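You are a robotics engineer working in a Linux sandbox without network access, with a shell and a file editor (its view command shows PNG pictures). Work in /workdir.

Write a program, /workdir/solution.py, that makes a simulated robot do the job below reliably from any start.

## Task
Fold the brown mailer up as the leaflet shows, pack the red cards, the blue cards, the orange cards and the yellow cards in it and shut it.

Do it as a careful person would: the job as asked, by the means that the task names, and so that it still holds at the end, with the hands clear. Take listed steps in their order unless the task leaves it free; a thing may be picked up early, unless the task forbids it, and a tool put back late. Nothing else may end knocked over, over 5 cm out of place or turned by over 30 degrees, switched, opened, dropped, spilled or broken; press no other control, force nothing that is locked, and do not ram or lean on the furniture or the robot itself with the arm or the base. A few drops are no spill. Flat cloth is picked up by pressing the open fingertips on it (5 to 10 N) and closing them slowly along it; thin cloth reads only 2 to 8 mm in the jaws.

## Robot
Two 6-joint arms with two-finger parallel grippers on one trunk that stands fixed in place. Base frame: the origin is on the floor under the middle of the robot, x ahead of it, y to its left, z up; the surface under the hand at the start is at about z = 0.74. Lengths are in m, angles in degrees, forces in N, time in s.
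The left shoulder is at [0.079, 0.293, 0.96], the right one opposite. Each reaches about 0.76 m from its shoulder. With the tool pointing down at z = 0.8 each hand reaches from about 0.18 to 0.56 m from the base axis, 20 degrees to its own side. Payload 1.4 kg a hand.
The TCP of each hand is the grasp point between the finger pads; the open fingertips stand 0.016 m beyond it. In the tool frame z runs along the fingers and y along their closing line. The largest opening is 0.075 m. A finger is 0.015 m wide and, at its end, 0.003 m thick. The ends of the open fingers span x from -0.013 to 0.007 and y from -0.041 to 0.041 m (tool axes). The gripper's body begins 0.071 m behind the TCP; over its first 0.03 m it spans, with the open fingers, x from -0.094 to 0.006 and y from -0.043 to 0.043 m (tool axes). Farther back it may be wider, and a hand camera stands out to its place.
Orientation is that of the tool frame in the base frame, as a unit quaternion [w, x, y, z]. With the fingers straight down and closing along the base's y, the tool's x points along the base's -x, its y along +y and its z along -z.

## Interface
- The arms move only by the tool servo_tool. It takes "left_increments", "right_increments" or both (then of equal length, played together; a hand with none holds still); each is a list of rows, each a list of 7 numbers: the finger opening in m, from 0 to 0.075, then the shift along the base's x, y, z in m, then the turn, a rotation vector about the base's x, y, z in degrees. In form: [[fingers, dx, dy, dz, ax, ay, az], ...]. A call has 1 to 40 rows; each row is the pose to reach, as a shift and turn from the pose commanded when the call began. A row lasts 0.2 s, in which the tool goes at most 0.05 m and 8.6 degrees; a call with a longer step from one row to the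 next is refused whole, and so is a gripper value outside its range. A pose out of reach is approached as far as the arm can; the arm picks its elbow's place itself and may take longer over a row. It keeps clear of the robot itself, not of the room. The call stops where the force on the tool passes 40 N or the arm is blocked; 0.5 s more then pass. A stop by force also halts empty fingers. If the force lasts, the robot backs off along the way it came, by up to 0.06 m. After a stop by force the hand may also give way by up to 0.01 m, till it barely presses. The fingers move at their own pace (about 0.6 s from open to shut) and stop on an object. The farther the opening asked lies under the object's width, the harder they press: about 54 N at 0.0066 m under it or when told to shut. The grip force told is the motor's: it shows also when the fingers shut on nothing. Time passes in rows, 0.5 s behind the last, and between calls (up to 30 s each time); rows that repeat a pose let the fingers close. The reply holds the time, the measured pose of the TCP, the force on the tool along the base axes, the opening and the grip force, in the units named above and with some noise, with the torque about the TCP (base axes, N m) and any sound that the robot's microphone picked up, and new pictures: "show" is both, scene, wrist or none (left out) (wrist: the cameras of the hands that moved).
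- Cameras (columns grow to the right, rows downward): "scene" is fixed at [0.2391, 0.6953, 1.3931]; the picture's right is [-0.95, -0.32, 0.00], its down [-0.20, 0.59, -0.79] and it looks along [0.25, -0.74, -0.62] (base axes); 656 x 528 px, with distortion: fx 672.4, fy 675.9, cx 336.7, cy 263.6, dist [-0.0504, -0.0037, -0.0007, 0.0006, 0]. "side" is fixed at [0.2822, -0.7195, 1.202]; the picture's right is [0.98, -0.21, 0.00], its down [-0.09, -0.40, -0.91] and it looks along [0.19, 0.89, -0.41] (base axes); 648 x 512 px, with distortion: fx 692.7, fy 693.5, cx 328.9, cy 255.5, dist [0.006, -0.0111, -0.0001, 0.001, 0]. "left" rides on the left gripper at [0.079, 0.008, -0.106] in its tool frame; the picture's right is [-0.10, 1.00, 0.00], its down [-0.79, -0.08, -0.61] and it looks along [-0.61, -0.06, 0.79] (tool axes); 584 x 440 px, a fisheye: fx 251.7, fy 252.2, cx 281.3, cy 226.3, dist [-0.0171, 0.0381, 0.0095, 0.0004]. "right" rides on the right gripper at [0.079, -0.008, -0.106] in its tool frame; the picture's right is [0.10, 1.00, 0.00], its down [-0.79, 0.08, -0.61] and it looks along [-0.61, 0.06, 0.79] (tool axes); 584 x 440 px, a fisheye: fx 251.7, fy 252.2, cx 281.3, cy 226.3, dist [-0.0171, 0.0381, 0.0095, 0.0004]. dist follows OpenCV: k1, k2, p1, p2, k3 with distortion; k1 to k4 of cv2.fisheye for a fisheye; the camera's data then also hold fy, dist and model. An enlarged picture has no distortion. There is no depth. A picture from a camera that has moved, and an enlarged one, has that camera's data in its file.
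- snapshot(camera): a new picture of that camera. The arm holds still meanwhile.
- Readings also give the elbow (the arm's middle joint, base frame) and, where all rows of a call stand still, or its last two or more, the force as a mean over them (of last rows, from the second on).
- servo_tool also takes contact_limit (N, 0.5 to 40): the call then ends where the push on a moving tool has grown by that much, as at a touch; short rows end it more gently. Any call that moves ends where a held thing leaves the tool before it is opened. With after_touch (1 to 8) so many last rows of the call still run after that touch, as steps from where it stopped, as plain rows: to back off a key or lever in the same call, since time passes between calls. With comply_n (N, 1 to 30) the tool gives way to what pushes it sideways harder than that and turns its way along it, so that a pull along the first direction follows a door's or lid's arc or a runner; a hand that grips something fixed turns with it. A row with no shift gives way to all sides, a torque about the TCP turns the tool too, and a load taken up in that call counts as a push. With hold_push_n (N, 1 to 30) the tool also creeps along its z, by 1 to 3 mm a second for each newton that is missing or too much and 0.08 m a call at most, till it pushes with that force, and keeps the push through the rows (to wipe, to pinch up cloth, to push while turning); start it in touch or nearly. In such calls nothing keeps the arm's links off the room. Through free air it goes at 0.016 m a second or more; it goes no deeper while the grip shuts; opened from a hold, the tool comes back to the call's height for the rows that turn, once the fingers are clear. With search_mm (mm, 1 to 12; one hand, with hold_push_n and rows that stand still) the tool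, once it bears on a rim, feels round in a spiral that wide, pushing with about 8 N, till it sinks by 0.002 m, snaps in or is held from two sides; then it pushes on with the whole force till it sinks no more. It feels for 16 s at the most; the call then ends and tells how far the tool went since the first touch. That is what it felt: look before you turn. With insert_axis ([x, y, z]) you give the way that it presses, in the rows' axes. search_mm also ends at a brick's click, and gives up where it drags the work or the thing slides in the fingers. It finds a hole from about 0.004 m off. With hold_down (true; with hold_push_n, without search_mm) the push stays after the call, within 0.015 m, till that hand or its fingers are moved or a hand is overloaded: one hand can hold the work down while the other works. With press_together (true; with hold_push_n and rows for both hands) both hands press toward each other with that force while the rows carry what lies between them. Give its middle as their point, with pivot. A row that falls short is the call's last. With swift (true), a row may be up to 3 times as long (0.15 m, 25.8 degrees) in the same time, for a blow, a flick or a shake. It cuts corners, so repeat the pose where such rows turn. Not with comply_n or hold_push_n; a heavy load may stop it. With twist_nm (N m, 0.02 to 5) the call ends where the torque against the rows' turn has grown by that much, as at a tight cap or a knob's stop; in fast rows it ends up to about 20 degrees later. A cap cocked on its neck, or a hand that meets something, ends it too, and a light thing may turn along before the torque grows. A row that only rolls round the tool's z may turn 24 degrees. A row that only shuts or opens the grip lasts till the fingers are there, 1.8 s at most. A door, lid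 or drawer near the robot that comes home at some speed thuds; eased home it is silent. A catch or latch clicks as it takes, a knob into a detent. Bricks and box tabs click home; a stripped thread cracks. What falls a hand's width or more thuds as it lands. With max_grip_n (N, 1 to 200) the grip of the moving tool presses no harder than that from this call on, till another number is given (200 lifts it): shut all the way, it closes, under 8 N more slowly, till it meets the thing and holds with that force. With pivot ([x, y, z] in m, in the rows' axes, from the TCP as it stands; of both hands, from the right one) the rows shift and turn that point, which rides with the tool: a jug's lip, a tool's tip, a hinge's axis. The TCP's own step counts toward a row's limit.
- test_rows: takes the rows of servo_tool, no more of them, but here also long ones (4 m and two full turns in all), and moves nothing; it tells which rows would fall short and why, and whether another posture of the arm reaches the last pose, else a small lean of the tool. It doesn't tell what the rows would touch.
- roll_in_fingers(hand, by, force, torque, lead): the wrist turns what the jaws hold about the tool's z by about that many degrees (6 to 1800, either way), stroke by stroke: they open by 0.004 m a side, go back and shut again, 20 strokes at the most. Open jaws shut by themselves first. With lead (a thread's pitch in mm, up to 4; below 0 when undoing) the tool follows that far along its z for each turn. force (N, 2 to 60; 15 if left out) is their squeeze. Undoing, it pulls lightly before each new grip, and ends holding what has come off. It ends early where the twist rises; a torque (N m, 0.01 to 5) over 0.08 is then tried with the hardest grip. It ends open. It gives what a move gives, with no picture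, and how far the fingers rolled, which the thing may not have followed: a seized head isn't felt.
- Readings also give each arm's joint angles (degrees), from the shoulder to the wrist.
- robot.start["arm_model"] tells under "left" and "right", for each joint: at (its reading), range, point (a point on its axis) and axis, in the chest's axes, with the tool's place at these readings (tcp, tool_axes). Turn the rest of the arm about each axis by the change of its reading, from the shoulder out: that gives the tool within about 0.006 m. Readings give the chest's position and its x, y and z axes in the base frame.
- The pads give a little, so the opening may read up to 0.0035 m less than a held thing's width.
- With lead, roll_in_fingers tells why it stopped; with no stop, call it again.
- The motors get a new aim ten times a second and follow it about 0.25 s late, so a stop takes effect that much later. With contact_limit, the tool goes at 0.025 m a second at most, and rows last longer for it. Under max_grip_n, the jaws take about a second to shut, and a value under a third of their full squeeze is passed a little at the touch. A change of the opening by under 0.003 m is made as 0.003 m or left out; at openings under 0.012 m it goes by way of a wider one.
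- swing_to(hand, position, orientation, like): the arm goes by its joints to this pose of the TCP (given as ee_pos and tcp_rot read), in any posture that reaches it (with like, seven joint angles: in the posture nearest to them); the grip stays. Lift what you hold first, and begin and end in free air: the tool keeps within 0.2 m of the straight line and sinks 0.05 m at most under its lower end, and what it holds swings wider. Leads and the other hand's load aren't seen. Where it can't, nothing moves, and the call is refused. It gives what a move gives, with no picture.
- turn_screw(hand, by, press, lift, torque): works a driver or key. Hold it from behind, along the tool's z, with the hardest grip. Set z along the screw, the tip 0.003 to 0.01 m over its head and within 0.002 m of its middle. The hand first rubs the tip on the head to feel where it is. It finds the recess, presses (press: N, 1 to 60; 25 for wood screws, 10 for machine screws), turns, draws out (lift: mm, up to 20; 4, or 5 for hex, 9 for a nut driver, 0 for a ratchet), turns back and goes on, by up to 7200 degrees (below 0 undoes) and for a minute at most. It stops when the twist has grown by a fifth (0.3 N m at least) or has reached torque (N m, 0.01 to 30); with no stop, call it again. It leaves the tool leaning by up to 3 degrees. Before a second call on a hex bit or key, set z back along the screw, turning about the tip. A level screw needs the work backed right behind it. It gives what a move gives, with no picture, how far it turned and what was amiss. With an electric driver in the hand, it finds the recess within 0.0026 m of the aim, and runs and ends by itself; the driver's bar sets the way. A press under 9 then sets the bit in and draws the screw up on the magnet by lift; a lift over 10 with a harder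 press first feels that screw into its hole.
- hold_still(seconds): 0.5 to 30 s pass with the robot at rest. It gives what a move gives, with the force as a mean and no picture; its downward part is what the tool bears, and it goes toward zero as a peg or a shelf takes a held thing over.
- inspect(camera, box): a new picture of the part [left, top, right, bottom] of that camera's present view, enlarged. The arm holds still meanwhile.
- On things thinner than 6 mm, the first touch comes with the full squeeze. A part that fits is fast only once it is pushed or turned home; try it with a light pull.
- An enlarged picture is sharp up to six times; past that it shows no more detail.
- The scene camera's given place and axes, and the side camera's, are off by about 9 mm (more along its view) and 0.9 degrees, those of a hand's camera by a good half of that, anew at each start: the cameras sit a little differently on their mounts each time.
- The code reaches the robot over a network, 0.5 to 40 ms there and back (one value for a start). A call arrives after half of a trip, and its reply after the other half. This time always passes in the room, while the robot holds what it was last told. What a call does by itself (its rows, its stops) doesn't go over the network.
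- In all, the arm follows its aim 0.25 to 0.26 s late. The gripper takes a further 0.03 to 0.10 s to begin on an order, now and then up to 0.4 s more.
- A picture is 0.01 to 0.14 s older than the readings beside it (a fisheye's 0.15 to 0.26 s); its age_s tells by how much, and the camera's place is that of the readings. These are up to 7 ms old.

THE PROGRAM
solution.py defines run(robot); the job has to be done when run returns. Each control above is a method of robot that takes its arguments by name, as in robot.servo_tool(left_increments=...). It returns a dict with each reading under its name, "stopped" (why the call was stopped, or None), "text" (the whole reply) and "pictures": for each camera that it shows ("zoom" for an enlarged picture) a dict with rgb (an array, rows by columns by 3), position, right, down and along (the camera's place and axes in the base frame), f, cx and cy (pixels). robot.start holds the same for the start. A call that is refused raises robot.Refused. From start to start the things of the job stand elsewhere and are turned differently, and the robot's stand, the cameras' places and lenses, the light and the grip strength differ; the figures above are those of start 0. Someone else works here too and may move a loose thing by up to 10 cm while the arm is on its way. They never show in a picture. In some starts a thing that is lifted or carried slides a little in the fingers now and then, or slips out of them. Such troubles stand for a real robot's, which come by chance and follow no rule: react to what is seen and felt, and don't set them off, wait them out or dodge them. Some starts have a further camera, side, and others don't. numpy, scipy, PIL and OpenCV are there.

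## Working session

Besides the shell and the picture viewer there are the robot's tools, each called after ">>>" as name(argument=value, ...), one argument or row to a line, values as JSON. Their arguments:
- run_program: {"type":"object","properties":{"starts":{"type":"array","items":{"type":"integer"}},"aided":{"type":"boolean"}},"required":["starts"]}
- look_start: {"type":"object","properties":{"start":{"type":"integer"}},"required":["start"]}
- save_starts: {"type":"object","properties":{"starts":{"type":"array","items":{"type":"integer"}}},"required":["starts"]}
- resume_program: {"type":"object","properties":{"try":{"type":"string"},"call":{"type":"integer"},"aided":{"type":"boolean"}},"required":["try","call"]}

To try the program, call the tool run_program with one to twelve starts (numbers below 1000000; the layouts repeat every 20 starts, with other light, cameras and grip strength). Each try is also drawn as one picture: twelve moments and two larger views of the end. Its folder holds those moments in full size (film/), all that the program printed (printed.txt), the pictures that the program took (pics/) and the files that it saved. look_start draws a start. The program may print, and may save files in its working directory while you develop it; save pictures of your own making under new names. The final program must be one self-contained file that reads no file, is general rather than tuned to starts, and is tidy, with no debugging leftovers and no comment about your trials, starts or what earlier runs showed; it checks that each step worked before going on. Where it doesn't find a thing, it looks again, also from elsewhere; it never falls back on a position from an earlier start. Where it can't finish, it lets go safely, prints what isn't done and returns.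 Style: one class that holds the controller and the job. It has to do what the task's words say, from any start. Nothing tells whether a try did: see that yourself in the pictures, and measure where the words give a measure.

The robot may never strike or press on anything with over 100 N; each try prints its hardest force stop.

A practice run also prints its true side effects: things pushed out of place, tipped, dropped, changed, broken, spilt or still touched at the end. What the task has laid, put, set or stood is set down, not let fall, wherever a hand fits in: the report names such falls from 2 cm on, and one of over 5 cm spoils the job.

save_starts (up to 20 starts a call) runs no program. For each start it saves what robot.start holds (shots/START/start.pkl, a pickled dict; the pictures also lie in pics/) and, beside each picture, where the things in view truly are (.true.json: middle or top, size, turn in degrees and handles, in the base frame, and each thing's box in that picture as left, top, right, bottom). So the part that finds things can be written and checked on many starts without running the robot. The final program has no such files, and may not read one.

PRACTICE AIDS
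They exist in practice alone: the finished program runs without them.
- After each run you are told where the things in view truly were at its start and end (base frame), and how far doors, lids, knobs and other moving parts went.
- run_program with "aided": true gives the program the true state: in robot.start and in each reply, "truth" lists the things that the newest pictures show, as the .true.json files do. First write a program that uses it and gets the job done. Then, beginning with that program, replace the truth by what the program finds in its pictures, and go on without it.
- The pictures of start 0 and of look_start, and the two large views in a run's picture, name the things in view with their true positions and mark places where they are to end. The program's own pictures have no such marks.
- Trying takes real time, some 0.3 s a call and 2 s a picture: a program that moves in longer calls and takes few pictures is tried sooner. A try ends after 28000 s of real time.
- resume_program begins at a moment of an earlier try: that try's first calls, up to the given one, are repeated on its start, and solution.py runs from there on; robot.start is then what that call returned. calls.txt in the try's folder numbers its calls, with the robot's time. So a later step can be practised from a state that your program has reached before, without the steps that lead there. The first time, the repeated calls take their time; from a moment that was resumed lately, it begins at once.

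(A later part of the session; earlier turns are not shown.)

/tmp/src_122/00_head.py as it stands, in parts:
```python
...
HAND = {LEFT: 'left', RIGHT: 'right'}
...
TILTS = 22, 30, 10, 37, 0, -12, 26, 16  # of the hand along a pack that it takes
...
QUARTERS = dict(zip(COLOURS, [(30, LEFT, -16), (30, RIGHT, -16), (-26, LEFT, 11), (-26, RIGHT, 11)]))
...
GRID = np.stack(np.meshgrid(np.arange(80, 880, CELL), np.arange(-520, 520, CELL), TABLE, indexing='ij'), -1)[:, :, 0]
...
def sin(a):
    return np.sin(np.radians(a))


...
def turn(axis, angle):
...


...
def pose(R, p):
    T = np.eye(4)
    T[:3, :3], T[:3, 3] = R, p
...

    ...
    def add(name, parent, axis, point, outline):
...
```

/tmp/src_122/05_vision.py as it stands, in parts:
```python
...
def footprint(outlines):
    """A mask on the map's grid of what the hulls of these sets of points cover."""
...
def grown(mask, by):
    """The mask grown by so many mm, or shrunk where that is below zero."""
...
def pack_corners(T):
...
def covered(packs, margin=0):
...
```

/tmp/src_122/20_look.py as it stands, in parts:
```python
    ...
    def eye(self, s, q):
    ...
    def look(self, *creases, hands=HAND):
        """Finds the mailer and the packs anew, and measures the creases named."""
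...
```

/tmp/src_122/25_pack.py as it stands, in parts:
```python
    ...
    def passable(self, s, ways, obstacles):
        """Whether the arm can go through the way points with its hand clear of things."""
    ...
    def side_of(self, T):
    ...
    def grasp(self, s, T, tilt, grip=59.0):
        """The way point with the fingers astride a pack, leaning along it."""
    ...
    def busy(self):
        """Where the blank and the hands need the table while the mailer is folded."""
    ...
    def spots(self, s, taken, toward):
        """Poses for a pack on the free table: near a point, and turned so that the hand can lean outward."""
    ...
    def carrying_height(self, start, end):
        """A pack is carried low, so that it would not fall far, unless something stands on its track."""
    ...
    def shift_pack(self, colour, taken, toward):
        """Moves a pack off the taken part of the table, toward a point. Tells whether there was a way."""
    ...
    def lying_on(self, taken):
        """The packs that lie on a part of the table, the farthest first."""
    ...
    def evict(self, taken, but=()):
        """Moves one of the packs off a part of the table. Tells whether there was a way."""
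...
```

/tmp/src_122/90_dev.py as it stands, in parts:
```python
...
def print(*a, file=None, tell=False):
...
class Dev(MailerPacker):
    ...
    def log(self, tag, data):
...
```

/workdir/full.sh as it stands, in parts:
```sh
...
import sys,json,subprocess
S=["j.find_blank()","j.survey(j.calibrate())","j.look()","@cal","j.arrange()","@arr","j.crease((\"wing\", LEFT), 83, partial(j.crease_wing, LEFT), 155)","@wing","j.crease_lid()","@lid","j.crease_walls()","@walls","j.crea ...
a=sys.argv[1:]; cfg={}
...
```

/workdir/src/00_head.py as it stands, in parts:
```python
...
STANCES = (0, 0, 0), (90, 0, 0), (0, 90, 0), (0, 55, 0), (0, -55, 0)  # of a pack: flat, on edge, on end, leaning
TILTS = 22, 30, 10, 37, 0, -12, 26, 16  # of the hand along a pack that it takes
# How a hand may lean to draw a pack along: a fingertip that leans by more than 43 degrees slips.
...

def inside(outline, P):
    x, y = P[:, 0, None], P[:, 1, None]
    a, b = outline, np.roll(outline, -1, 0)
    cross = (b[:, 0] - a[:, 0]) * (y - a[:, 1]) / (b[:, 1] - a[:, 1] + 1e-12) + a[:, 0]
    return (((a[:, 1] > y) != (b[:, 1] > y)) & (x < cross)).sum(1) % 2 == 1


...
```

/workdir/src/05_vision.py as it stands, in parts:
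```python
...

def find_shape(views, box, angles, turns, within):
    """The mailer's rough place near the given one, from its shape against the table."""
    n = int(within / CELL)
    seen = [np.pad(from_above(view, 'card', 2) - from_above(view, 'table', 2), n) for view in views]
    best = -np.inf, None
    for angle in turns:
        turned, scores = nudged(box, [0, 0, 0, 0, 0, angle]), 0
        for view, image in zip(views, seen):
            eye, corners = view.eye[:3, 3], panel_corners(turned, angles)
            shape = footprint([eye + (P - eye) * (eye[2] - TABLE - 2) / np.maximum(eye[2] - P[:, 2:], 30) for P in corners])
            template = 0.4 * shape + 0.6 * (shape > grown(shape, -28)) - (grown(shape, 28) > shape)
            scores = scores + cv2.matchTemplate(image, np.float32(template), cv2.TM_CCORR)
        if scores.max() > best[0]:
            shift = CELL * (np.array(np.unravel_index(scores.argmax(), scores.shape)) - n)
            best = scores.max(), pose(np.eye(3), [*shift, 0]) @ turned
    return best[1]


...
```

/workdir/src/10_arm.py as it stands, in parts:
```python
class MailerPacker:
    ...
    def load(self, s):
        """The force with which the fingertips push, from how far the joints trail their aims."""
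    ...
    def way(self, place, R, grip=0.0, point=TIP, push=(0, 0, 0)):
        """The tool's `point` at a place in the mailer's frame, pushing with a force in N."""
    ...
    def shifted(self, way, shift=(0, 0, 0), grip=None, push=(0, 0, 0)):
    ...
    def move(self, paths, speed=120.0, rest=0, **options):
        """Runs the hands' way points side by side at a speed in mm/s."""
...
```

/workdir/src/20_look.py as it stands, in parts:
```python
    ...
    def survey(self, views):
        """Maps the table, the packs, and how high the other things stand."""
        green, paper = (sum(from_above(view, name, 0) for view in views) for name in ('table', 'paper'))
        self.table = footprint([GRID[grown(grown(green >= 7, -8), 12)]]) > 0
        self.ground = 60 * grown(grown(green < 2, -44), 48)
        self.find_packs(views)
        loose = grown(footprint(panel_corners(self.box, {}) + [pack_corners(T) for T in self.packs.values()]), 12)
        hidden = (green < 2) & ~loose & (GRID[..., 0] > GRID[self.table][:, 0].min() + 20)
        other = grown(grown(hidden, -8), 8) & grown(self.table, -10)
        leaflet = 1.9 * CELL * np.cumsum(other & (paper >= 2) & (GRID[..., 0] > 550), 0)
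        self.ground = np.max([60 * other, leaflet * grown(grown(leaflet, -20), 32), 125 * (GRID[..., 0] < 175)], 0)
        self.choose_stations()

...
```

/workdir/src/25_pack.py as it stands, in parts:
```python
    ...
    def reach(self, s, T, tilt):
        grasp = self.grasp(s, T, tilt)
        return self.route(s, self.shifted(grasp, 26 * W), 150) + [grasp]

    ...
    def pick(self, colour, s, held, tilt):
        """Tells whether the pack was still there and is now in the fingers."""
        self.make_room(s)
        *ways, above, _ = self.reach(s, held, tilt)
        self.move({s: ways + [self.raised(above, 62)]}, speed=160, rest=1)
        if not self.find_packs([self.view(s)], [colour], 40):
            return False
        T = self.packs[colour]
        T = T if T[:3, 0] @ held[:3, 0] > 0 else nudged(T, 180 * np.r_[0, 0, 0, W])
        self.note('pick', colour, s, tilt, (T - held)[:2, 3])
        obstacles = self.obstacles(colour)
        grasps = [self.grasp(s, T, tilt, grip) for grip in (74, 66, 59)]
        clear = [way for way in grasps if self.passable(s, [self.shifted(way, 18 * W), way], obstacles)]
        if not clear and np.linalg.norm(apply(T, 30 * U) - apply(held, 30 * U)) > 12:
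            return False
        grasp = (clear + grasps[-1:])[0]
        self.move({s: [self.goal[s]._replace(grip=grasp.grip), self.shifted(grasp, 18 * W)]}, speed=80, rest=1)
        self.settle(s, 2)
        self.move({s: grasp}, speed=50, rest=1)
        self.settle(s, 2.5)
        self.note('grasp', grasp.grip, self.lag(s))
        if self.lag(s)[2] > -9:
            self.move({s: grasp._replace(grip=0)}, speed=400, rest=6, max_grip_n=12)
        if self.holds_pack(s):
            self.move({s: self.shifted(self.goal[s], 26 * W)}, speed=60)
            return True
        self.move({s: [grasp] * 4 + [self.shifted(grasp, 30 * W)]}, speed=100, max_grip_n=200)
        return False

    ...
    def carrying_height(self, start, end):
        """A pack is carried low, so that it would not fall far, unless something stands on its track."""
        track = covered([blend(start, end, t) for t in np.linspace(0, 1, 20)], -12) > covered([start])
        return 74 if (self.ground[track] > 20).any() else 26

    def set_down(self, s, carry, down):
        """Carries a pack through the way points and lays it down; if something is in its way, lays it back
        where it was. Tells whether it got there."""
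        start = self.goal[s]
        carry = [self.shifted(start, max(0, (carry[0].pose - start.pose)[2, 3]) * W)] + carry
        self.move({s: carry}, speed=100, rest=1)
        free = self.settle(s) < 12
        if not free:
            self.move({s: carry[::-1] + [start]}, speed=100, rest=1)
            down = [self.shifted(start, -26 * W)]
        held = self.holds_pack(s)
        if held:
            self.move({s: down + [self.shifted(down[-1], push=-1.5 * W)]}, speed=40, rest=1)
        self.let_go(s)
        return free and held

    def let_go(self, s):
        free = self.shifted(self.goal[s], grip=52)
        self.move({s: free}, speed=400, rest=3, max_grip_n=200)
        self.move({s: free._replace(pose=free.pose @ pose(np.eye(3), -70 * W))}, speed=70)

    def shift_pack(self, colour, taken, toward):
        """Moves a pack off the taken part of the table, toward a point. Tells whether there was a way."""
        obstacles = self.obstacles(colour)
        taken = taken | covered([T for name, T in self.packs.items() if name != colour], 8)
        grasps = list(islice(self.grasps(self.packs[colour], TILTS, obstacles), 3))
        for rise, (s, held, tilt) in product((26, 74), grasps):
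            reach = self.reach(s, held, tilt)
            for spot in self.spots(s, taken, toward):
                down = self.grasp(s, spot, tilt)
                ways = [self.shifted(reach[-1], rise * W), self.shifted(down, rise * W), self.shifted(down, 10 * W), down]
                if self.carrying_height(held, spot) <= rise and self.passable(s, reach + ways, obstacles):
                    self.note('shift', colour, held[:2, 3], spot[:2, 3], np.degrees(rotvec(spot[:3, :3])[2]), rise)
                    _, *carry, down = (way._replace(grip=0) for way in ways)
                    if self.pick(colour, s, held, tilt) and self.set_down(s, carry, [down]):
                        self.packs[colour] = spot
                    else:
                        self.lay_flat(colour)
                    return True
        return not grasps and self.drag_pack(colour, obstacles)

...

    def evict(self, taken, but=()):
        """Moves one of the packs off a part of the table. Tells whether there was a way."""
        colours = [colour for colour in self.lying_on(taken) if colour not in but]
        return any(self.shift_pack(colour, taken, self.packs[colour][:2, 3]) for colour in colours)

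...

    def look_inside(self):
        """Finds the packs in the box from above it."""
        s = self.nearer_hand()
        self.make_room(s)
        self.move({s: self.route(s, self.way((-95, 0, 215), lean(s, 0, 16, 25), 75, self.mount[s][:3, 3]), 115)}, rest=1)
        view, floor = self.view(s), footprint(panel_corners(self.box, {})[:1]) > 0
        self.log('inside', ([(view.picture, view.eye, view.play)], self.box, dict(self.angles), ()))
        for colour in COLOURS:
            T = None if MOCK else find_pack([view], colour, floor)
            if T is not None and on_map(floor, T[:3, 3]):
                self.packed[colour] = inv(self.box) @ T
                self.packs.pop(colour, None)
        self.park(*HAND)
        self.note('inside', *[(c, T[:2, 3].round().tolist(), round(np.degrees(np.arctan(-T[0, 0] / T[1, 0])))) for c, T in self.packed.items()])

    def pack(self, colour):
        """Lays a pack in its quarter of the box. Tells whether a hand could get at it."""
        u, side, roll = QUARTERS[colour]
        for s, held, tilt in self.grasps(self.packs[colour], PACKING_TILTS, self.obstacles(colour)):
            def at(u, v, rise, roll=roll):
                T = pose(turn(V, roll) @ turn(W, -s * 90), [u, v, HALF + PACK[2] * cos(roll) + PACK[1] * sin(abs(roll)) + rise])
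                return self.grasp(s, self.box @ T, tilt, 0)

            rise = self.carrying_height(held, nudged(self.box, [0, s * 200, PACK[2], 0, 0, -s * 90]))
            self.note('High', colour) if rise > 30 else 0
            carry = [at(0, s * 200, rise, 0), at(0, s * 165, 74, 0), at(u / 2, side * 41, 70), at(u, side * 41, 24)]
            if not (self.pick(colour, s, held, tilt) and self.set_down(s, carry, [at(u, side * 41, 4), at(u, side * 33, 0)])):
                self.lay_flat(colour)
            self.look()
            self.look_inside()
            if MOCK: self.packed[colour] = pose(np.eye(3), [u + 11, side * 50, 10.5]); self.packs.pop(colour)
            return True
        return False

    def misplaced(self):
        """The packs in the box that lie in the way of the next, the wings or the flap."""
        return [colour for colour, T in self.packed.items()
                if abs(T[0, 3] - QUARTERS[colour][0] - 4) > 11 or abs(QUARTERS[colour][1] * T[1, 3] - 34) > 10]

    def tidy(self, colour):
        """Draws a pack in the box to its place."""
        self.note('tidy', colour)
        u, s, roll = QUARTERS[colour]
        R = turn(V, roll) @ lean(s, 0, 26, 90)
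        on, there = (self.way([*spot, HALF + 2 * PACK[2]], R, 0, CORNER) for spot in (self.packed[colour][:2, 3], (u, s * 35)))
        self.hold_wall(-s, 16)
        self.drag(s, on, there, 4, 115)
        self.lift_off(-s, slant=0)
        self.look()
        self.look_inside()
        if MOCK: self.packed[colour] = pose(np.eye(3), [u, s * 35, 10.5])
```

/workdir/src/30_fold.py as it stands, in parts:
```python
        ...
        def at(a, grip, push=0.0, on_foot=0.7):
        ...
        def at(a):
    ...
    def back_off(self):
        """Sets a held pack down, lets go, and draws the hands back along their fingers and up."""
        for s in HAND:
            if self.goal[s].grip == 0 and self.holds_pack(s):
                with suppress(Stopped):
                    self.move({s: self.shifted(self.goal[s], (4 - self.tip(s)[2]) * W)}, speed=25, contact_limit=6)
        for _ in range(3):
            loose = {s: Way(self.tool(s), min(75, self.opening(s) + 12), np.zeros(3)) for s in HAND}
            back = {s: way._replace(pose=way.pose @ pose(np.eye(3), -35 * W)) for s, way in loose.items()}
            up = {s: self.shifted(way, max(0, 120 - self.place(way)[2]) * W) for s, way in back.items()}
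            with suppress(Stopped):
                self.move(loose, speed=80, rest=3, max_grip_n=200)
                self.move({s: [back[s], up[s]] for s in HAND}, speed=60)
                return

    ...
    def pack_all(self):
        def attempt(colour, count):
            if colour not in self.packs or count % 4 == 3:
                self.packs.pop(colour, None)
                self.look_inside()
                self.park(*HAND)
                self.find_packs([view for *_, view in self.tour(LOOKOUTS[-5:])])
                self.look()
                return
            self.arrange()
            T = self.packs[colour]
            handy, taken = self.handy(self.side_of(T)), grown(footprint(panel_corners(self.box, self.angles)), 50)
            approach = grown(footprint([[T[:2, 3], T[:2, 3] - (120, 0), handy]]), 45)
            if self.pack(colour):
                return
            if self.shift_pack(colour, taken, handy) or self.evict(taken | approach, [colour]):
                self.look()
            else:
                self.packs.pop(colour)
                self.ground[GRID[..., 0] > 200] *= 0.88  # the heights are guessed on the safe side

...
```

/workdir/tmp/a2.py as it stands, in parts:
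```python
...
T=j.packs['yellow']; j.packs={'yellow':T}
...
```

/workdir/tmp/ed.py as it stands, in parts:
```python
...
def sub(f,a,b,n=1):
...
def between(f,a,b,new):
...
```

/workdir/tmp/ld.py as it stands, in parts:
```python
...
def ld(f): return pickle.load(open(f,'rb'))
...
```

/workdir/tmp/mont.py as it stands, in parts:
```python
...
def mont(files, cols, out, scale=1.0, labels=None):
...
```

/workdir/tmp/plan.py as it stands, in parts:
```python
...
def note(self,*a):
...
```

View /workdir/tmp/m1.png

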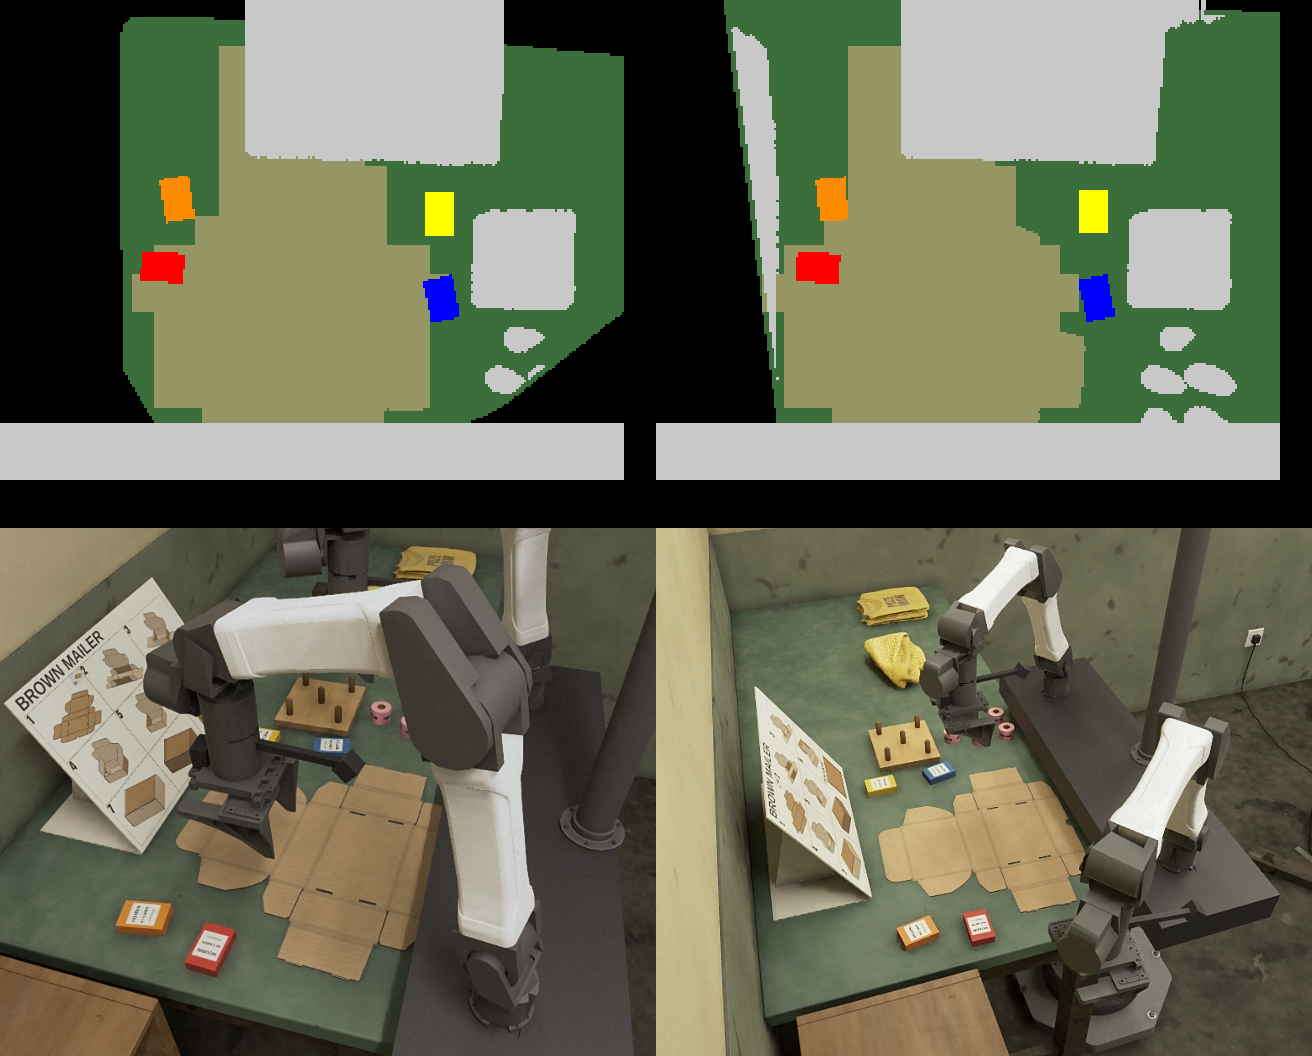

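```bash
cd /workdir && ls runs/122_start235 | grep -v -E "^log_|^ck_" ; cat > tmp/c5.py <<'E'
import glob,re,numpy as np
rows=[]
for f in sorted(glob.glob('/workdir/runs/1[0-9][0-9]_start*/log.txt')):
    t=open(f).read()
    if 'checkpoint packed' not in t: continue
    L=[l for l in t.split('\n') if l.startswith('inside')]
    m=re.findall(r"\('(\w+)', \[([-\d.]+), ([-\d.]+)\], (-?\d+)\)",L[-1])
    w=[re.findall(r'%s (\d+) \{%s\}'%(k,k),t) for k in ('wL','wR')]
    rows.append((f.split('/')[-2],[(int(float(a)),int(float(b)),int(c)) for _,a,b,c in m],[x[-1] if x else None for x in w],t.count('tidy')))
A=np.array([r[1] for r in rows]); print(len(A)); print(A.mean(0).round(1)); print(A.std(0).round(1))
for r in rows:
    if max(abs(p[1]) for p in r[1])>=39 or r[3] or '235' in r[0]: print(r)
W=np.array([[int(x) for x in r[2]] for r in rows if all(r[2])]); print(np.percentile(W,[0,10,50,90,100],axis=0))
E
python3 tmp/c5.py; sed -n '/checkpoint packed/,$p' runs/122_start235/log.txt | cut -c1-200 | tail -22
```

```text
calls.txt
film
film.png
log.txt
moves.pkl
pics
printed.txt
solution.py
65
[[ 34.7  36.1  -0.1]
 [ 35.  -36.4  -0.1]
 [-26.   36.5   0.3]
 [-25.2 -36.1  -0.1]]
[[1.7 2.2 1. ]
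 [2.2 2.  0.6]
 [1.5 2.4 0.9]
 [1.7 2.5 0.6]]
('100_start49', [(33, 37, -1), (33, -38, 0), (-26, 35, -2), (-25, -35, 1)], ['99', '94'], 1)
('100_start53', [(32, 35, -1), (34, -35, -1), (-24, 37, -1), (-25, -34, 0)], ['99', '92'], 1)
('100_start60', [(35, 35, -1), (33, -35, 0), (-25, 36, -1), (-26, -35, 0)], ['97', '94'], 1)
('100_start67', [(37, 41, -1), (37, -37, 1), (-26, 35, 0), (-23, -35, 0)], ['97', '97'], 1)
('100_start72', [(33, 40, 0), (35, -33, 0), (-25, 31, 1), (-23, -40, 0)], ['99', '96'], 1)
('100_start74', [(37, 38, 0), (41, -35, -1), (-23, 43, -1), (-25, -46, 0)], ['84', '94'], 1)
('100_start78', [(32, 42, 1), (35, -36, 0), (-26, 37, 1), (-26, -37, -1)], ['97', '96'], 1)
('100_start79', [(36, 37, 1), (36, -36, 0), (-25, 36, 0), (-25, -39, 1)], ['95', '98'], 1)
('102_start107', [(37, 38, 0), (40, -40, -1), (-24, 39, 0), (-24, -35, 0)], ['98', '91'], 0)
('102_start112', [(35, 37, 0), (36, -34, 1), (-25, 36, 1), (-26, -40, 0)], ['98', '92'], 0)
('102_start114', [(34, 36, 1), (32, -42, 0), (-28, 36, 1), (-28, -37, -2)], ['96', '98'], 0)
('102_start116', [(36, 33, 0), (36, -38, 0), (-25, 39, -2), (-21, -36, 0)], ['101', '92'], 0)
('102_start117', [(38, 34, -1), (36, -38, 0), (-27, 32, 1), (-26, -39, 0)], ['99', '94'], 0)
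('108_start1050', [(36, 39, -1), (36, -35, 1), (-25, 36, 0), (-25, -34, 0)], ['100', '94'], 0)
('108_start1062', [(35, 38, 0), (35, -33, 0), (-24, 40, 0), (-24, -39, 0)], ['99', '94'], 0)
('113_start207', [(37, 40, -1), (37, -38, 0), (-22, 40, 0), (-24, -36, -1)], ['101', '85'], 0)
('113_start210', [(36, 34, 0), (36, -39, -1), (-25, 39, 2), (-24, -36, 0)], ['91', '98'], 0)
('113_start217', [(32, 36, -1), (32, -39, -1), (-27, 34, 0), (-26, -36, 0)], ['97', '95'], 0)
('118_start212', [(36, 41, -1), (38, -35, -1), (-25, 37, 1), (-24, -44, 0)], [None, None], 0)
('119_start212', [(36, 41, 5), (42, -35, 0), (-22, 32, 1), (-26, -39, 0)], [None, None], 1)
('121_start221', [(36, 38, 0), (36, -37, 0), (-27, 40, 1), (-25, -34, 1)], ['96', '96'], 0)
('121_start222', [(33, 34, 0), (34, -36, 0), (-29, 40, 0), (-29, -35, -1)], ['99', '95'], 0)
('121_start224', [(33, 35, 0), (32, -41, 0), (-28, 36, 0), (-26, -35, 0)], ['94', '101'], 0)
('121_start226', [(35, 38, 0), (34, -34, 0), (-27, 39, 0), (-24, -36, 0)], ['103', '94'], 0)
('121_start228', [(35, 34, 0), (34, -38, 1), (-26, 40, 0), (-23, -33, 0)], ['99', '99'], 0)
('121_start236', [(37, 35, 0), (37, -36, 0), (-24, 43, 0), (-24, -35, -1)], ['98', '92'], 0)
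('122_start227', [(37, 40, -1), (37, -37, 1), (-26, 40, 0), (-25, -35, -1)], ['100', '91'], 0)
('122_start229', [(34, 36, 0), (34, -36, -1), (-26, 37, 0), (-25, -37, 0)], ['94', '98'], 1)
('122_start235', [(34, 35, 0), (36, -35, -1), (-26, 31, 2), (-29, -43, 0)], ['101', '96'], 0)
('122_start249', [(35, 38, 1), (33, -43, -1), (-27, 36, 2), (-27, -37, -1)], ['98', '94'], 0)
[[ 84.  85.]
 [ 94.  92.]
 [ 98.  95.]
 [100.  98.]
 [104. 101.]]
== checkpoint packed call 647
  B lid -62/0.3(-1,3) -51/0.3(-4,2) -42/0.6(-5,1) -32/0.7(-8,0) -21/0.7(-11,-1) -9/0.7(-14,-3) 3/0.3(-4,-1) 12/0.3(-3,-2) 19/0.2(-2,-2) 24/0.4(-0,-1) 27/1.2(-1,-2)
#671 look 0.58 [394.2  79.9] -21.7 lid 5 {lid}
settle 3.4 2.2
settle 2.2 0.2
settle 4.2 2.9
#680 look 0.45 [394.2  80. ] -21.8 lid 5 {lid}
  B lid 12/0.0(-3,-0) 23/0.0(-1,1) 33/0.4(-2,0) 44/0.5(-2,1) 53/0.6(-1,2) 59/0.9(-1,2) 64/0.6(-0,2) 68/0.4(-1,3) 70/0.8(-0,4) 75/0.1(-1,2)
#697 look 0.39 [394.5  78.5] -22.1 lid 28 {lid}
[-3.9  0.  -0.7] [ 3.1  0.1 -1.5]
[ 2.2 -0.3  2.4] [ 3.2  0.4 -2.5]
[ 2.9 -0.2  1. ] [ 0.8  0.2 -2.5]
[ 5.3 -1.7 -4.4] [-1.9 -0.8 -2.5]
[ 8.7 -2.5  8.6] [-1.2  2.1 -9.2]
[ 9.6 -3.   7.8] [ -1.3   1.9 -13.3]
[ 8.9 -4.2  6.3] [ -1.2   1.5 -18.4]
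#725 look 0.74 [395.2  79.3] -21.7 lid 87 {lid}
== checkpoint end call 725
END call 725 t 1454
```

```bash
cd /workdir && cat > tmp/c6.py <<'E'
import sys; sys.path.insert(0,'tmp')
from ld import *
rows=[]
for f in sorted(glob.glob('/workdir/runs/1[0-9][0-9]_start*/ck_packed.pkl')):
    d,n=ld(f); A=d['angles']; P=d['packed']
    out=[]
    for s in HAND:
        edge=max(s*pack_corners(T)[:,1].max() if s>0 else -pack_corners(T)[:,1].min() for T in P.values())
        out+=[A['wing',s], 82-48*sin(A['wing',s]-90)-1.5-edge]
    rows.append((f.split('/')[-2],np.round(out,1)))
for r in sorted(rows,key=lambda r:min(r[1][1],r[1][3]))[:14]: print(*r)
print(np.percentile([r[1] for r in rows],[0,10,50,90,100],axis=0))
E
python3 tmp/c6.py; cat runs/122_start235/printed.txt | head -5; ls runs/122_start235/film
```

```text
100_start74 [84.4  7.6 93.3 -2.7]
121_start224 [89.2 11.3 99.8 -2.5]
122_start235 [92.5  9.  97.1 -2.5]
118_start212 [92.4  2.9 96.  -2.3]
122_start249 [91.7  6.4 95.  -1.1]
102_start114 [90.4  9.5 96.8 -1. ]
100_start79 [90.8  8.5 97.6  0.3]
100_start78 [94.2  1.  95.6  4.8]
121_start220 [92.1  8.7 98.   1.4]
119_start212 [91.9  1.8 95.3  2.8]
113_start210 [89.5  7.4 96.6  1.9]
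121_start236 [91.6  2.1 93.5  8. ]
102_start117 [92.1 10.7 96.   2.4]
108_start1062 [91.6  5.5 95.3  2.8]
[[84.4  1.  87.9 -2.7]
 [90.2  4.9 92.8  0.7]
 [91.4  8.  94.7  5.4]
 [92.1 10.  97.1  7.9]
 [94.2 11.3 99.8 10.4]]
END call 725 t 1454
00_0s.png
01_63s.png
02_111s.png
03_200s.png
04_452s.png
05_605s.png
06_809s.png
07_932s.png
08_1084s.png
09_1297s.png
10_1358s.png
11_1454s.png
```

```bash
cd /workdir && python3 - <<'E'
import sys; sys.path.insert(0,'tmp')
from ed import *
sub('P',"[at(u, side * 41, 4), at(u, side * 33, 0)]","[at(u, side * 41, 4), at(u, side * 31 + 1, 0)]")
sub('P',"abs(QUARTERS[colour][1] * T[1, 3] - 34) > 10]","abs(QUARTERS[colour][1] * (T[1, 3] - 1) - 32) > 8]")
sub('P',"(u, s * 35)))","(u, s * 33)))")
sub('P',"""        self.move({s: free._replace(pose=free.pose @ pose(np.eye(3), -70 * W))}, speed=70)
""","""        self.move({s: drawn_back(free, 70)}, speed=70)
""")
sub('F',"back = {s: way._replace(pose=way.pose @ pose(np.eye(3), -35 * W)) for s, way in loose.items()}","back = {s: drawn_back(way, 35) for s, way in loose.items()}")
sub('H','''def inside(outline, P):''','''def drawn_back(way, by):
    """The way point moved back along the fingers."""
    return way._replace(pose=way.pose @ pose(np.eye(3), -by * W))


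def inside(outline, P):''')
between('P',"    def shift_pack(","                    self.note('shift'",'''    def shift_pack(self, colour, taken, toward, rise):
        """Moves a pack off the taken part of the table, toward a point, carrying it that high. Tells whether there was a way."""
        obstacles = self.obstacles(colour)
        taken = taken | covered([T for name, T in self.packs.items() if name != colour], 8)
        grasps = list(islice(self.grasps(self.packs[colour], TILTS, obstacles), 3))
        for s, held, tilt in grasps:
            reach = self.reach(s, held, tilt)
            for spot in self.spots(s, taken, toward):
                down = self.grasp(s, spot, tilt)
                ways = [self.shifted(reach[-1], rise * W), self.shifted(down, rise * W), self.shifted(down, 10 * W), down]
                if self.carrying_height(held, spot) <= rise and self.passable(s, [*reach, *ways, drawn_back(down, 70)], obstacles):
''')
between('P',"    def evict(","    def look_inside",'''    def evict(self, taken, rise, but=()):
        """Moves one of the packs off a part of the table. Tells whether there was a way."""
        colours = [colour for colour in self.lying_on(taken) if colour not in but]
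        return any(self.shift_pack(colour, taken, self.packs[colour][:2, 3], rise) for colour in colours)

    def make_way(self, busy, rise):
        """Moves a pack off the busy part of the table, or where there is no room for it, a neighbour."""
        crowding = self.lying_on(busy)
        movable = (self.packs[colour] for colour in crowding if any(self.grasps(self.packs[colour], TILTS, self.obstacles(colour))))
        wanted = (spot for T in movable for spot in self.spots(self.side_of(T), busy, T[:2, 3])[:40])
        return self.evict(busy, rise) or any(self.evict(busy | covered([spot], 10), rise, crowding) for spot in wanted)

    def clear_table(self):
        """Moves the packs that lie in the way of the folding."""
        for _ in range(10):
            if not any(self.make_way(self.busy(), rise) for rise in (LOW, HIGH)):
                self.note('left crowding', self.lying_on(self.busy())) if self.lying_on(self.busy()) else 0
                return
            self.look()

''')
sub('F',"            if self.shift_pack(colour, taken, handy) or self.evict(taken | approach, [colour]):","            if any(self.shift_pack(colour, taken, handy, rise) or self.evict(taken | approach, rise, [colour])\n                   for rise in (LOW, HIGH)):")
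sub('H',"TILTS = 22, 30,","LOW, HIGH = 26, 74  # how high a pack is carried: over other packs, and over walls\nTILTS = 22, 30,")
sub('P',"return 74 if (self.ground[track] > 20).any() else 26","return HIGH if (self.ground[track] > 20).any() else LOW")
sub('P',"self.shifted(grasp, 26 * W), 150)","self.shifted(grasp, LOW * W), 150)")
sub('P',"self.shifted(self.goal[s], 26 * W)","self.shifted(self.goal[s], LOW * W)")
sub('P',"self.shifted(start, -26 * W)","self.shifted(start, -LOW * W)")
sub('P',"at(0, s * 165, 74, 0)","at(0, s * 165, HIGH, 0)")
E
cat tmp/mockall.sh; cat tmp/plan.py; cat tmp/a7.py; ls tmp/maps | head -30
```

```text
cd /workdir; export OMP_NUM_THREADS=1
python3 dev/mock2.py ${1:-0,1,2,3,4,5,6,7,8,9} -v > tmp/a.txt 2>&1 & python3 dev/mock2.py ${2:-10,11,12,13,14,15,16,17,18,19} -v > tmp/b.txt 2>&1; wait
python3 - <<'P'
import re,collections
T=open('/workdir/tmp/a.txt').read()+open('/workdir/tmp/b.txt').read(); G=collections.defaultdict(dict); story=[]
for l in T.split('\n'):
    if l.startswith('!!'):
        m=re.match(r"!! (\d+) call \d+ (\[.*?\]) (\{.*)",l); w=[x for x in eval(m[2]) if not x.startswith(('insist','attempt','<','crease:','bend'))]
        for k,v in eval(m[3]).items():
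            key=(' '.join(w[-2:]),k,str(v[1][1:])[:44] if 'card' not in k else ''); G[key][m[1]]=min(v[0],G[key].get(m[1],99))
    elif re.match(r'\d+$',l): story.append('\n'+l+':')
    elif l.startswith(('shift','drag')): story.append(l[0]+l.split()[1][0])
    elif l.startswith(('SETBACK','CRASH','left','Trace','  File')) or 'Error' in l: story.append('<'+l[:150]+'>')
print(' '.join(story).replace('\n','| '))
for k,v in sorted(G.items()):
    if 'park' not in k[0] or 'ik' not in k[1]: print(*k,' '.join('%s:%d'%x for x in v.items()) if len(v)<7 else '%d layouts, min %d'%(len(v),min(v.values())))
P
"""plan.py layouts [seed0 seed1] [-p]: runs only the pack planner in the mock"""
import sys; A=sys.argv[1:]; sys.argv=['x']; sys.path.insert(0,'/workdir/dev')
import mock2; from mock2 import *
os.chdir('/workdir/tmp'); tiles=[]
class Fast(Mock):
    def servo_tool(m,**kw):
        m.n+=1; T0=dict(m.T); G["JOINT_LAG"][:]=1e-9
        for s,h in HAND.items():
            rows=kw.get(h+'_increments',[])
            for r in rows[2::3]+rows[-1:]:
                m.g[s]=r[0]; m.T[s]=pose(rot(np.radians(r[4:]))@T0[s][:3,:3],T0[s][:3,3]+1000*np.array(r[1:4])); m.q[s],ok=m.k.solve(s,m.T[s],m.q[s]); lim=m.k.arm[s]['range']; q=np.clip(m.q[s],lim[:,0]+[0,0,.2,0,0,0],lim[:,1])
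                if not ok or np.abs(q-m.q[s]).max()>0:
                    f=sys._getframe(); w=[]
                    while f: w+=['%s%d'%(f.f_code.co_name,f.f_lineno)]*(f.f_code.co_filename=='solution.py' and f.f_code.co_name not in('g','play','move')); f=f.f_back
                    t='IK:%s:j%d'%(w[0],np.abs(q-m.q[s]).argmax()+1)
                    if t not in story: story.append(t)
                    q[2]=max(q[2],.5); m.q[s]=q
        return m.reply()
def draw(j,tag):
    if '-p' not in A: return
    im=np.full(j.table.shape+(3,),255,np.uint8); im[j.table]=(200,235,200); im[j.ground>0]=(150,150,150)
    if len(j.locked)<10: b=j.busy(); im[b]=im[b]*np.array([1,.9,.9])
    im[footprint(panel_corners(j.box,j.angles))>0]=(90,130,170)
    for c,T in j.packs.items(): im[covered([T])]={'red':(0,0,255),'blue':(255,0,0),'orange':(0,140,255),'yellow':(0,210,210)}[c]
    im=cv2.resize(im[180::-1,::-1],None,fx=1.5,fy=1.5,interpolation=0); cv2.putText(im,tag,(3,14),0,.5,(0,0,0)); tiles.append(im)
story=[]
def note(self,*a):
    if a and isinstance(a[0],str) and a[0] in('shift','drag','left crowding','High'): story.append(('S' if a[0]=='shift' and a[-1]>30 else a[0][0])+(a[1][0] if a[0][0]!='l' else 'C'+''.join(c[0] for c in a[1]))); draw(self,'%d %s'%(self.robot._r.tag,story[-1]))
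G['Dev'].note=note
def disturb(j,rng):
    if rng is None or not j.packs: return
    c=rng.choice(list(j.packs))
    for _ in range(200):
        a=rng.uniform(0,360); T=nudged(j.packs[c],[*rng.uniform(40,100)*turn(W,a)[0],0,0,rng.uniform(-90,90)]); m=covered([T],4)
        if j.table[m].all() and not (j.ground[m]>0).any() and not (m&covered([P for k,P in j.packs.items() if k!=c],4)).any() and not (m&(footprint(panel_corners(j.box,j.angles))>0)).any(): j.packs[c]=T; story.append('*'+c[0]); return
J=[0]
def stage(j,n):
    J[0]=j
    story.append('/')
    if n==1: j.box=j.station=j.far; j.angles.update({'back':80,'lid':-70,'flap':65,'front':85,**{(k,s):90 for s in HAND for k in('wing','front ear','back ear')}})
    if n==2: j.locked={k:90 for k in list(PANELS)[1:] if k not in('lid','flap') and k[0]!='wing'}; j.angles.update(j.locked)
    j.look()
G.update(stage=stage,disturb=disturb)
seeds=range(int(A[1]),int(A[2])) if len(A)>2 and A[1]!='-p' else [0]
for n in (range(20) if A[0]=='all' else A[0].split(',')):
  if ':' in str(n): n,k=n.split(':'); seeds=[int(k)]
  n=int(n)
  for seed in seeds:
    G['rng']=np.random.default_rng([n,seed]) if seed else None; S=['j.survey(0)','j.look()','j.arrange()','stage(j,1)','j.arrange()','stage(j,2)','j.pack_all()']
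    S.insert(2 if seed%2 else 6,'disturb(j,rng)'); G['CFG'].clear(); G['CFG']['steps']=S; story.clear()
    with contextlib.redirect_stdout(io.StringIO()) as o: G['run'](Fast(load(n),n))
    draw(J[0],'end')
    builtins.print(n,seed,' '.join(story),*[l for l in o.getvalue().split('\n') if l.startswith(('SETB','CRASH','  File')) or 'Error' in l],flush=True)
if tiles:
    tiles=tiles[:16]; tiles+=[tiles[0]*0]*(-len(tiles)%4); cv2.imwrite('m1.png',np.vstack([np.hstack(tiles[i:i+4]) for i in range(0,len(tiles),4)]))
import sys; sys.path.insert(0,'tmp')
from ld import *
out=pickle.load(open('tmp/greens.pkl','rb'))
R={}
for l,r,g in out:
    for th in (4,7,8,9):
        t=footprint([GRID[grown(grown(g >= th, -8), 8)]]) > 0
        x,y,_=GRID[t].T; m=np.clip(y[np.abs(x-480)<40].max()-284,-52,80); e=x[np.abs(y-m)<20].min()
        R.setdefault(l,{}).setdefault(th,[]).append((e,m))
for l in R: print(l,' | '.join('%d-%d %d..%d'%(np.min(v,0)[0],np.max(v,0)[0],np.min(v,0)[1],np.max(v,0)[1]) for v in R[l].values()))
0.pkl
1.pkl
10.pkl
11.pkl
12.pkl
13.pkl
14.pkl
15.pkl
16.pkl
17.pkl
18.pkl
19.pkl
2.pkl
3.pkl
4.pkl
5.pkl
6.pkl
7.pkl
8.pkl
9.pkl
```

```bash
cd /workdir && cat tmp/a6.py | head -30; cat > tmp/c7.py <<'E'
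import sys; sys.path.insert(0,'tmp')
from ld import *
from mont import mont
out=pickle.load(open('tmp/greens.pkl','rb')); print(len(out))
ims=[];L=[];done=set()
for l,r,g in out:
    if l in done: continue
    done.add(l)
    t=footprint([GRID[grown(grown(g >= 7, -8), 12)]]) > 0
    im=np.dstack([np.uint8(np.clip(g*25,0,255))]*3)
    im[t&~grown(t,-5)]=(0,0,255)
    rect=footprint([cv2.boxPoints(cv2.minAreaRect(np.float32(GRID[t][:,:2])))])>0
    im[rect&~grown(rect,-5)]=(0,255,0)
    ims.append(cv2.resize(im[::-1,::-1],None,fx=1.45,fy=1.45,interpolation=0)); L.append(l)
mont(ims,5,'tmp/m1.png',1,L)
E
python3 tmp/c7.py
```

```text
import sys; sys.path.insert(0,'tmp')
from ld import *
import glob,re
from multiprocessing import Pool
def one(f):
    m=re.search(r'runs/(\d+)_start(\d+)',f); r=m[1]+'_'+m[2]
    j=job(r,'cal'); t=ld(logs(r,'tour')[-1])
    views=[View(p,materials(p),j.eye(s,q),None) for s,q,p in t]
    return int(m[2])%20,r,sum(from_above(v,'table',0) for v in views)
if __name__=='__main__':
    out=sorted(Pool(8).map(one,glob.glob('runs/1[0-2][0-9]_start*/ck_cal.pkl')+glob.glob('runs/9[0-9]_start*/ck_cal.pkl')),key=lambda x:x[:2]); pickle.dump(out,open('tmp/greens.pkl','wb')); print(len(out))
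    tiles=[cv2.applyColorMap(np.uint8(np.clip(g*12,0,255)),cv2.COLORMAP_JET)[::-1,::-1].copy() for _,_,g in out]
    for t,(l,r,_) in zip(tiles,out): cv2.putText(t,'%d %s'%(l,r),(70,12),0,0.4,(255,255,255))
    seen=set(); keep=[]
    for t,(l,r,g) in sorted(zip(tiles,out),key=lambda x:-(x[1][2]>=3).sum()):
        if l not in seen: seen.add(l); keep.append((l,t))
    keep=[t for l,t in sorted(keep,key=lambda x:x[0])]
    cv2.imwrite('tmp/m1.png',np.vstack([np.hstack(keep[i:i+5]) for i in range(0,20,5)]))
59
```

View /workdir/tmp/m1.png

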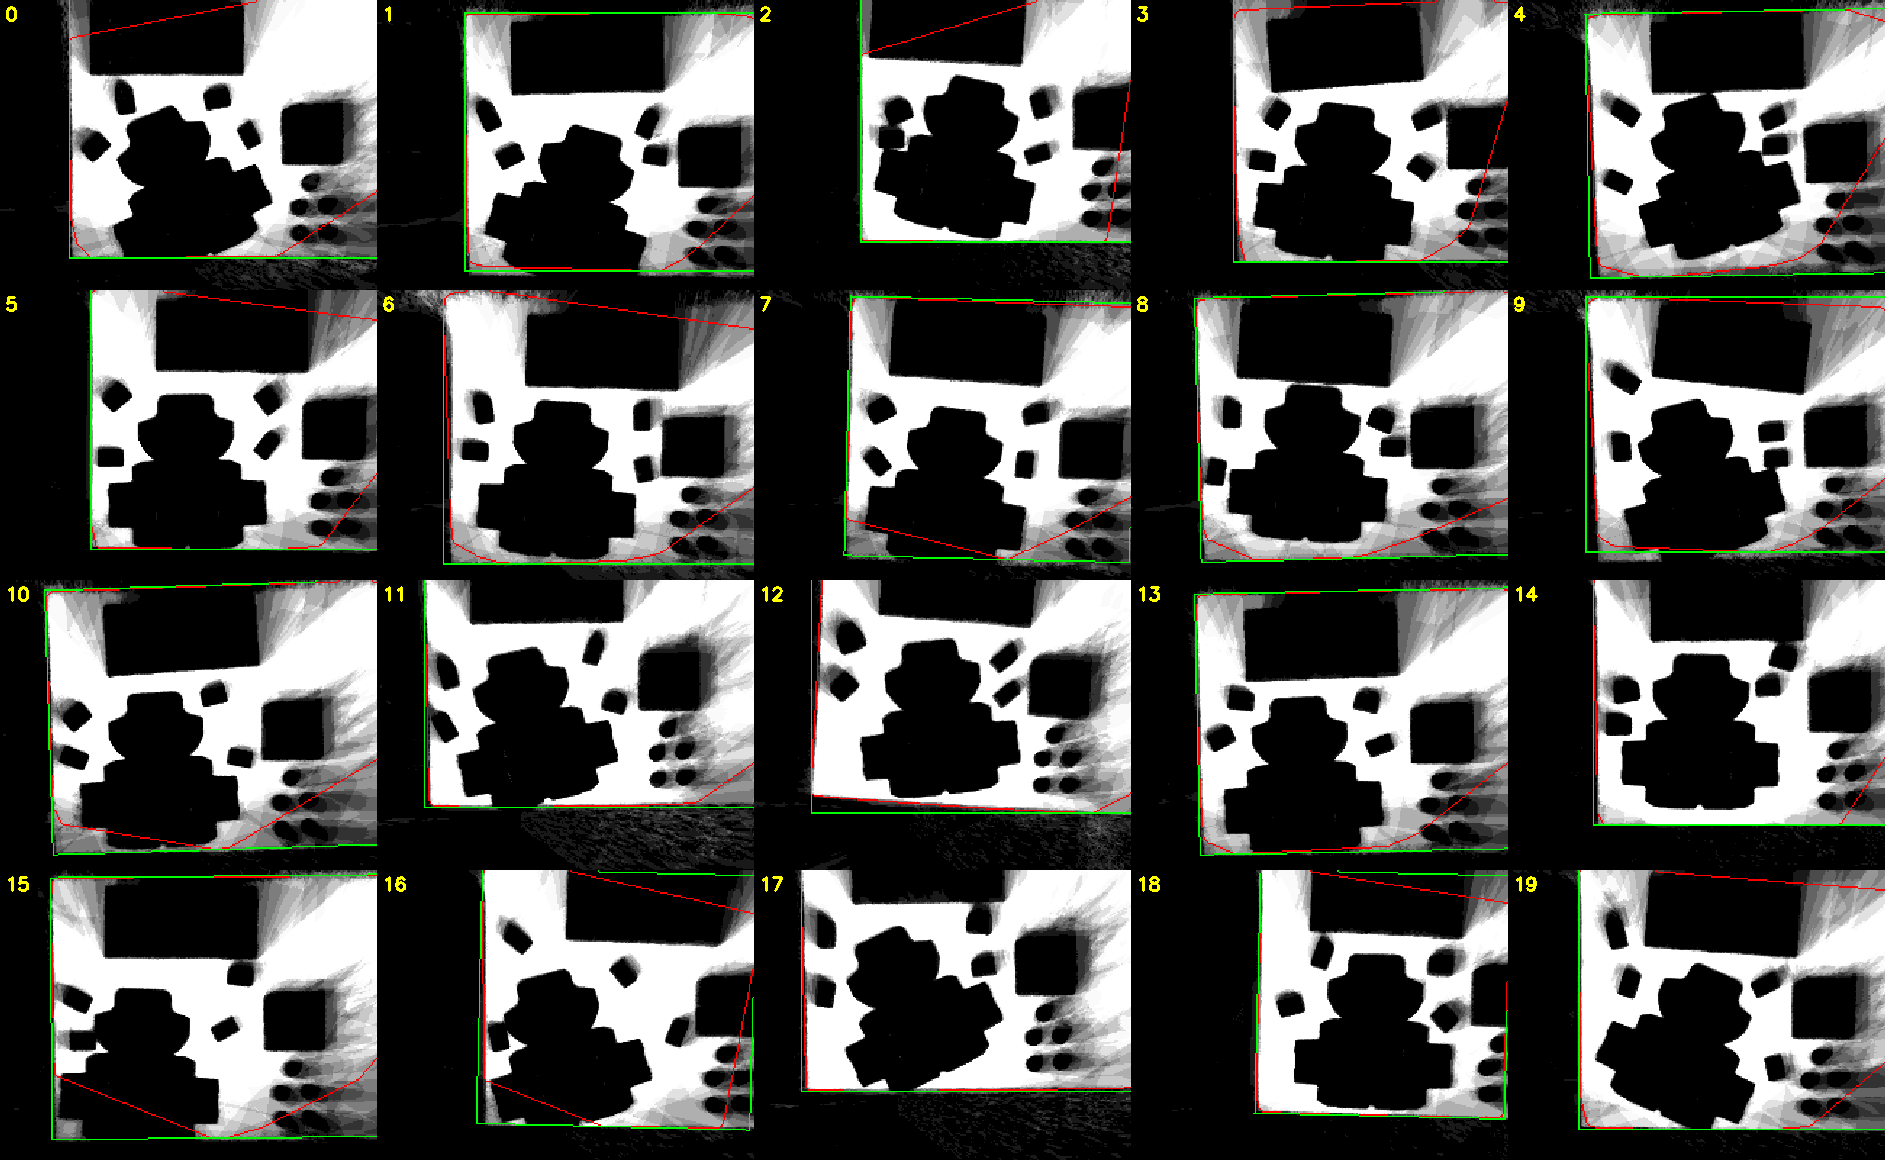

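```bash
cd /workdir && python3 - <<'E'
import sys; sys.path.insert(0,'tmp')
from ed import *
sub('V','''def find_shape(''','''def table_top(green):
    """The table on the map: the least area between its square near and side edges that holds what shows green."""
    def between_edges(R):
        cells, seen = GRID @ R, GRID[green & (GRID[..., 0] < 720)] @ R
        return (cells[..., :2] >= seen.min(0)[:2]).all(-1) & (cells[..., 1] <= seen[:, 1].max())

    return min((between_edges(turn(W, a)) for a in np.arange(-10, 10, 0.5)), key=np.sum)


def find_shape(''')
sub('L',"self.table = footprint([GRID[grown(grown(green >= 7, -8), 12)]]) > 0","self.table = table_top(grown(grown(green >= 7, -8), 12))")
E
sed -i 's/"@cal","j.arrange()","@arr",/"@cal",/' full.sh; ./full.sh 0; export OMP_NUM_THREADS=1; nproc; python3 tmp/a6.py; cat > tmp/c7.py <<'E'
import sys; sys.path.insert(0,'tmp')
from ld import *
from mont import mont
out=pickle.load(open('tmp/greens.pkl','rb')); print(len(out))
ims=[];L=[];done=set(); R={}
for l,r,g in out:
    t=table_top(grown(grown(g >= 7, -8), 12))
    x,y,_=GRID[t].T; m=y[np.abs(x-480)<40].max(); e=x[np.abs(y-np.clip(m-284,-52,80))<20].min(); R.setdefault(l,[]).append((int(e),int(m)))
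    if l in done: continue
    done.add(l)
    im=np.dstack([np.uint8(np.clip(g*25,0,255))]*3)
    im[t&~grown(t,-5)]=(0,0,255)
    ims.append(cv2.resize(im[::-1,::-1],None,fx=1.2,fy=1.2,interpolation=0)); L.append(l)
mont(ims,5,'tmp/m1.png',1,L)
for l in R: print(l,R[l])
E
python3 tmp/c7.py
```

```text
1
70
70
0 [(172, 324), (172, 324), (172, 320), (172, 324)]
1 [(132, 272), (128, 272), (132, 276), (132, 284)]
2 [(216, 224), (216, 224)]
3 [(156, 232), (160, 228)]
4 [(120, 288), (120, 292)]
5 [(168, 268), (168, 268)]
6 [(128, 320), (128, 312)]
7 [(144, 260), (140, 260), (132, 260), (148, 260)]
8 [(140, 332)]
9 [(156, 284), (140, 284), (156, 284), (140, 284), (140, 284)]
10 [(132, 380), (136, 380), (132, 380)]
11 [(256, 376), (256, 380), (256, 376)]
12 [(260, 352), (260, 352), (260, 352), (264, 352), (256, 352), (260, 352), (264, 352)]
13 [(132, 336), (132, 332), (132, 336), (136, 344), (132, 332)]
14 [(204, 272), (200, 272), (204, 272), (204, 272)]
15 [(140, 372), (148, 372), (140, 372)]
16 [(184, 264), (188, 268), (188, 268)]
17 [(272, 380), (268, 380), (268, 380), (268, 376), (268, 380), (268, 380)]
18 [(208, 168), (208, 168), (208, 168)]
19 [(164, 320), (164, 320), (164, 320), (164, 316), (164, 320)]
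```

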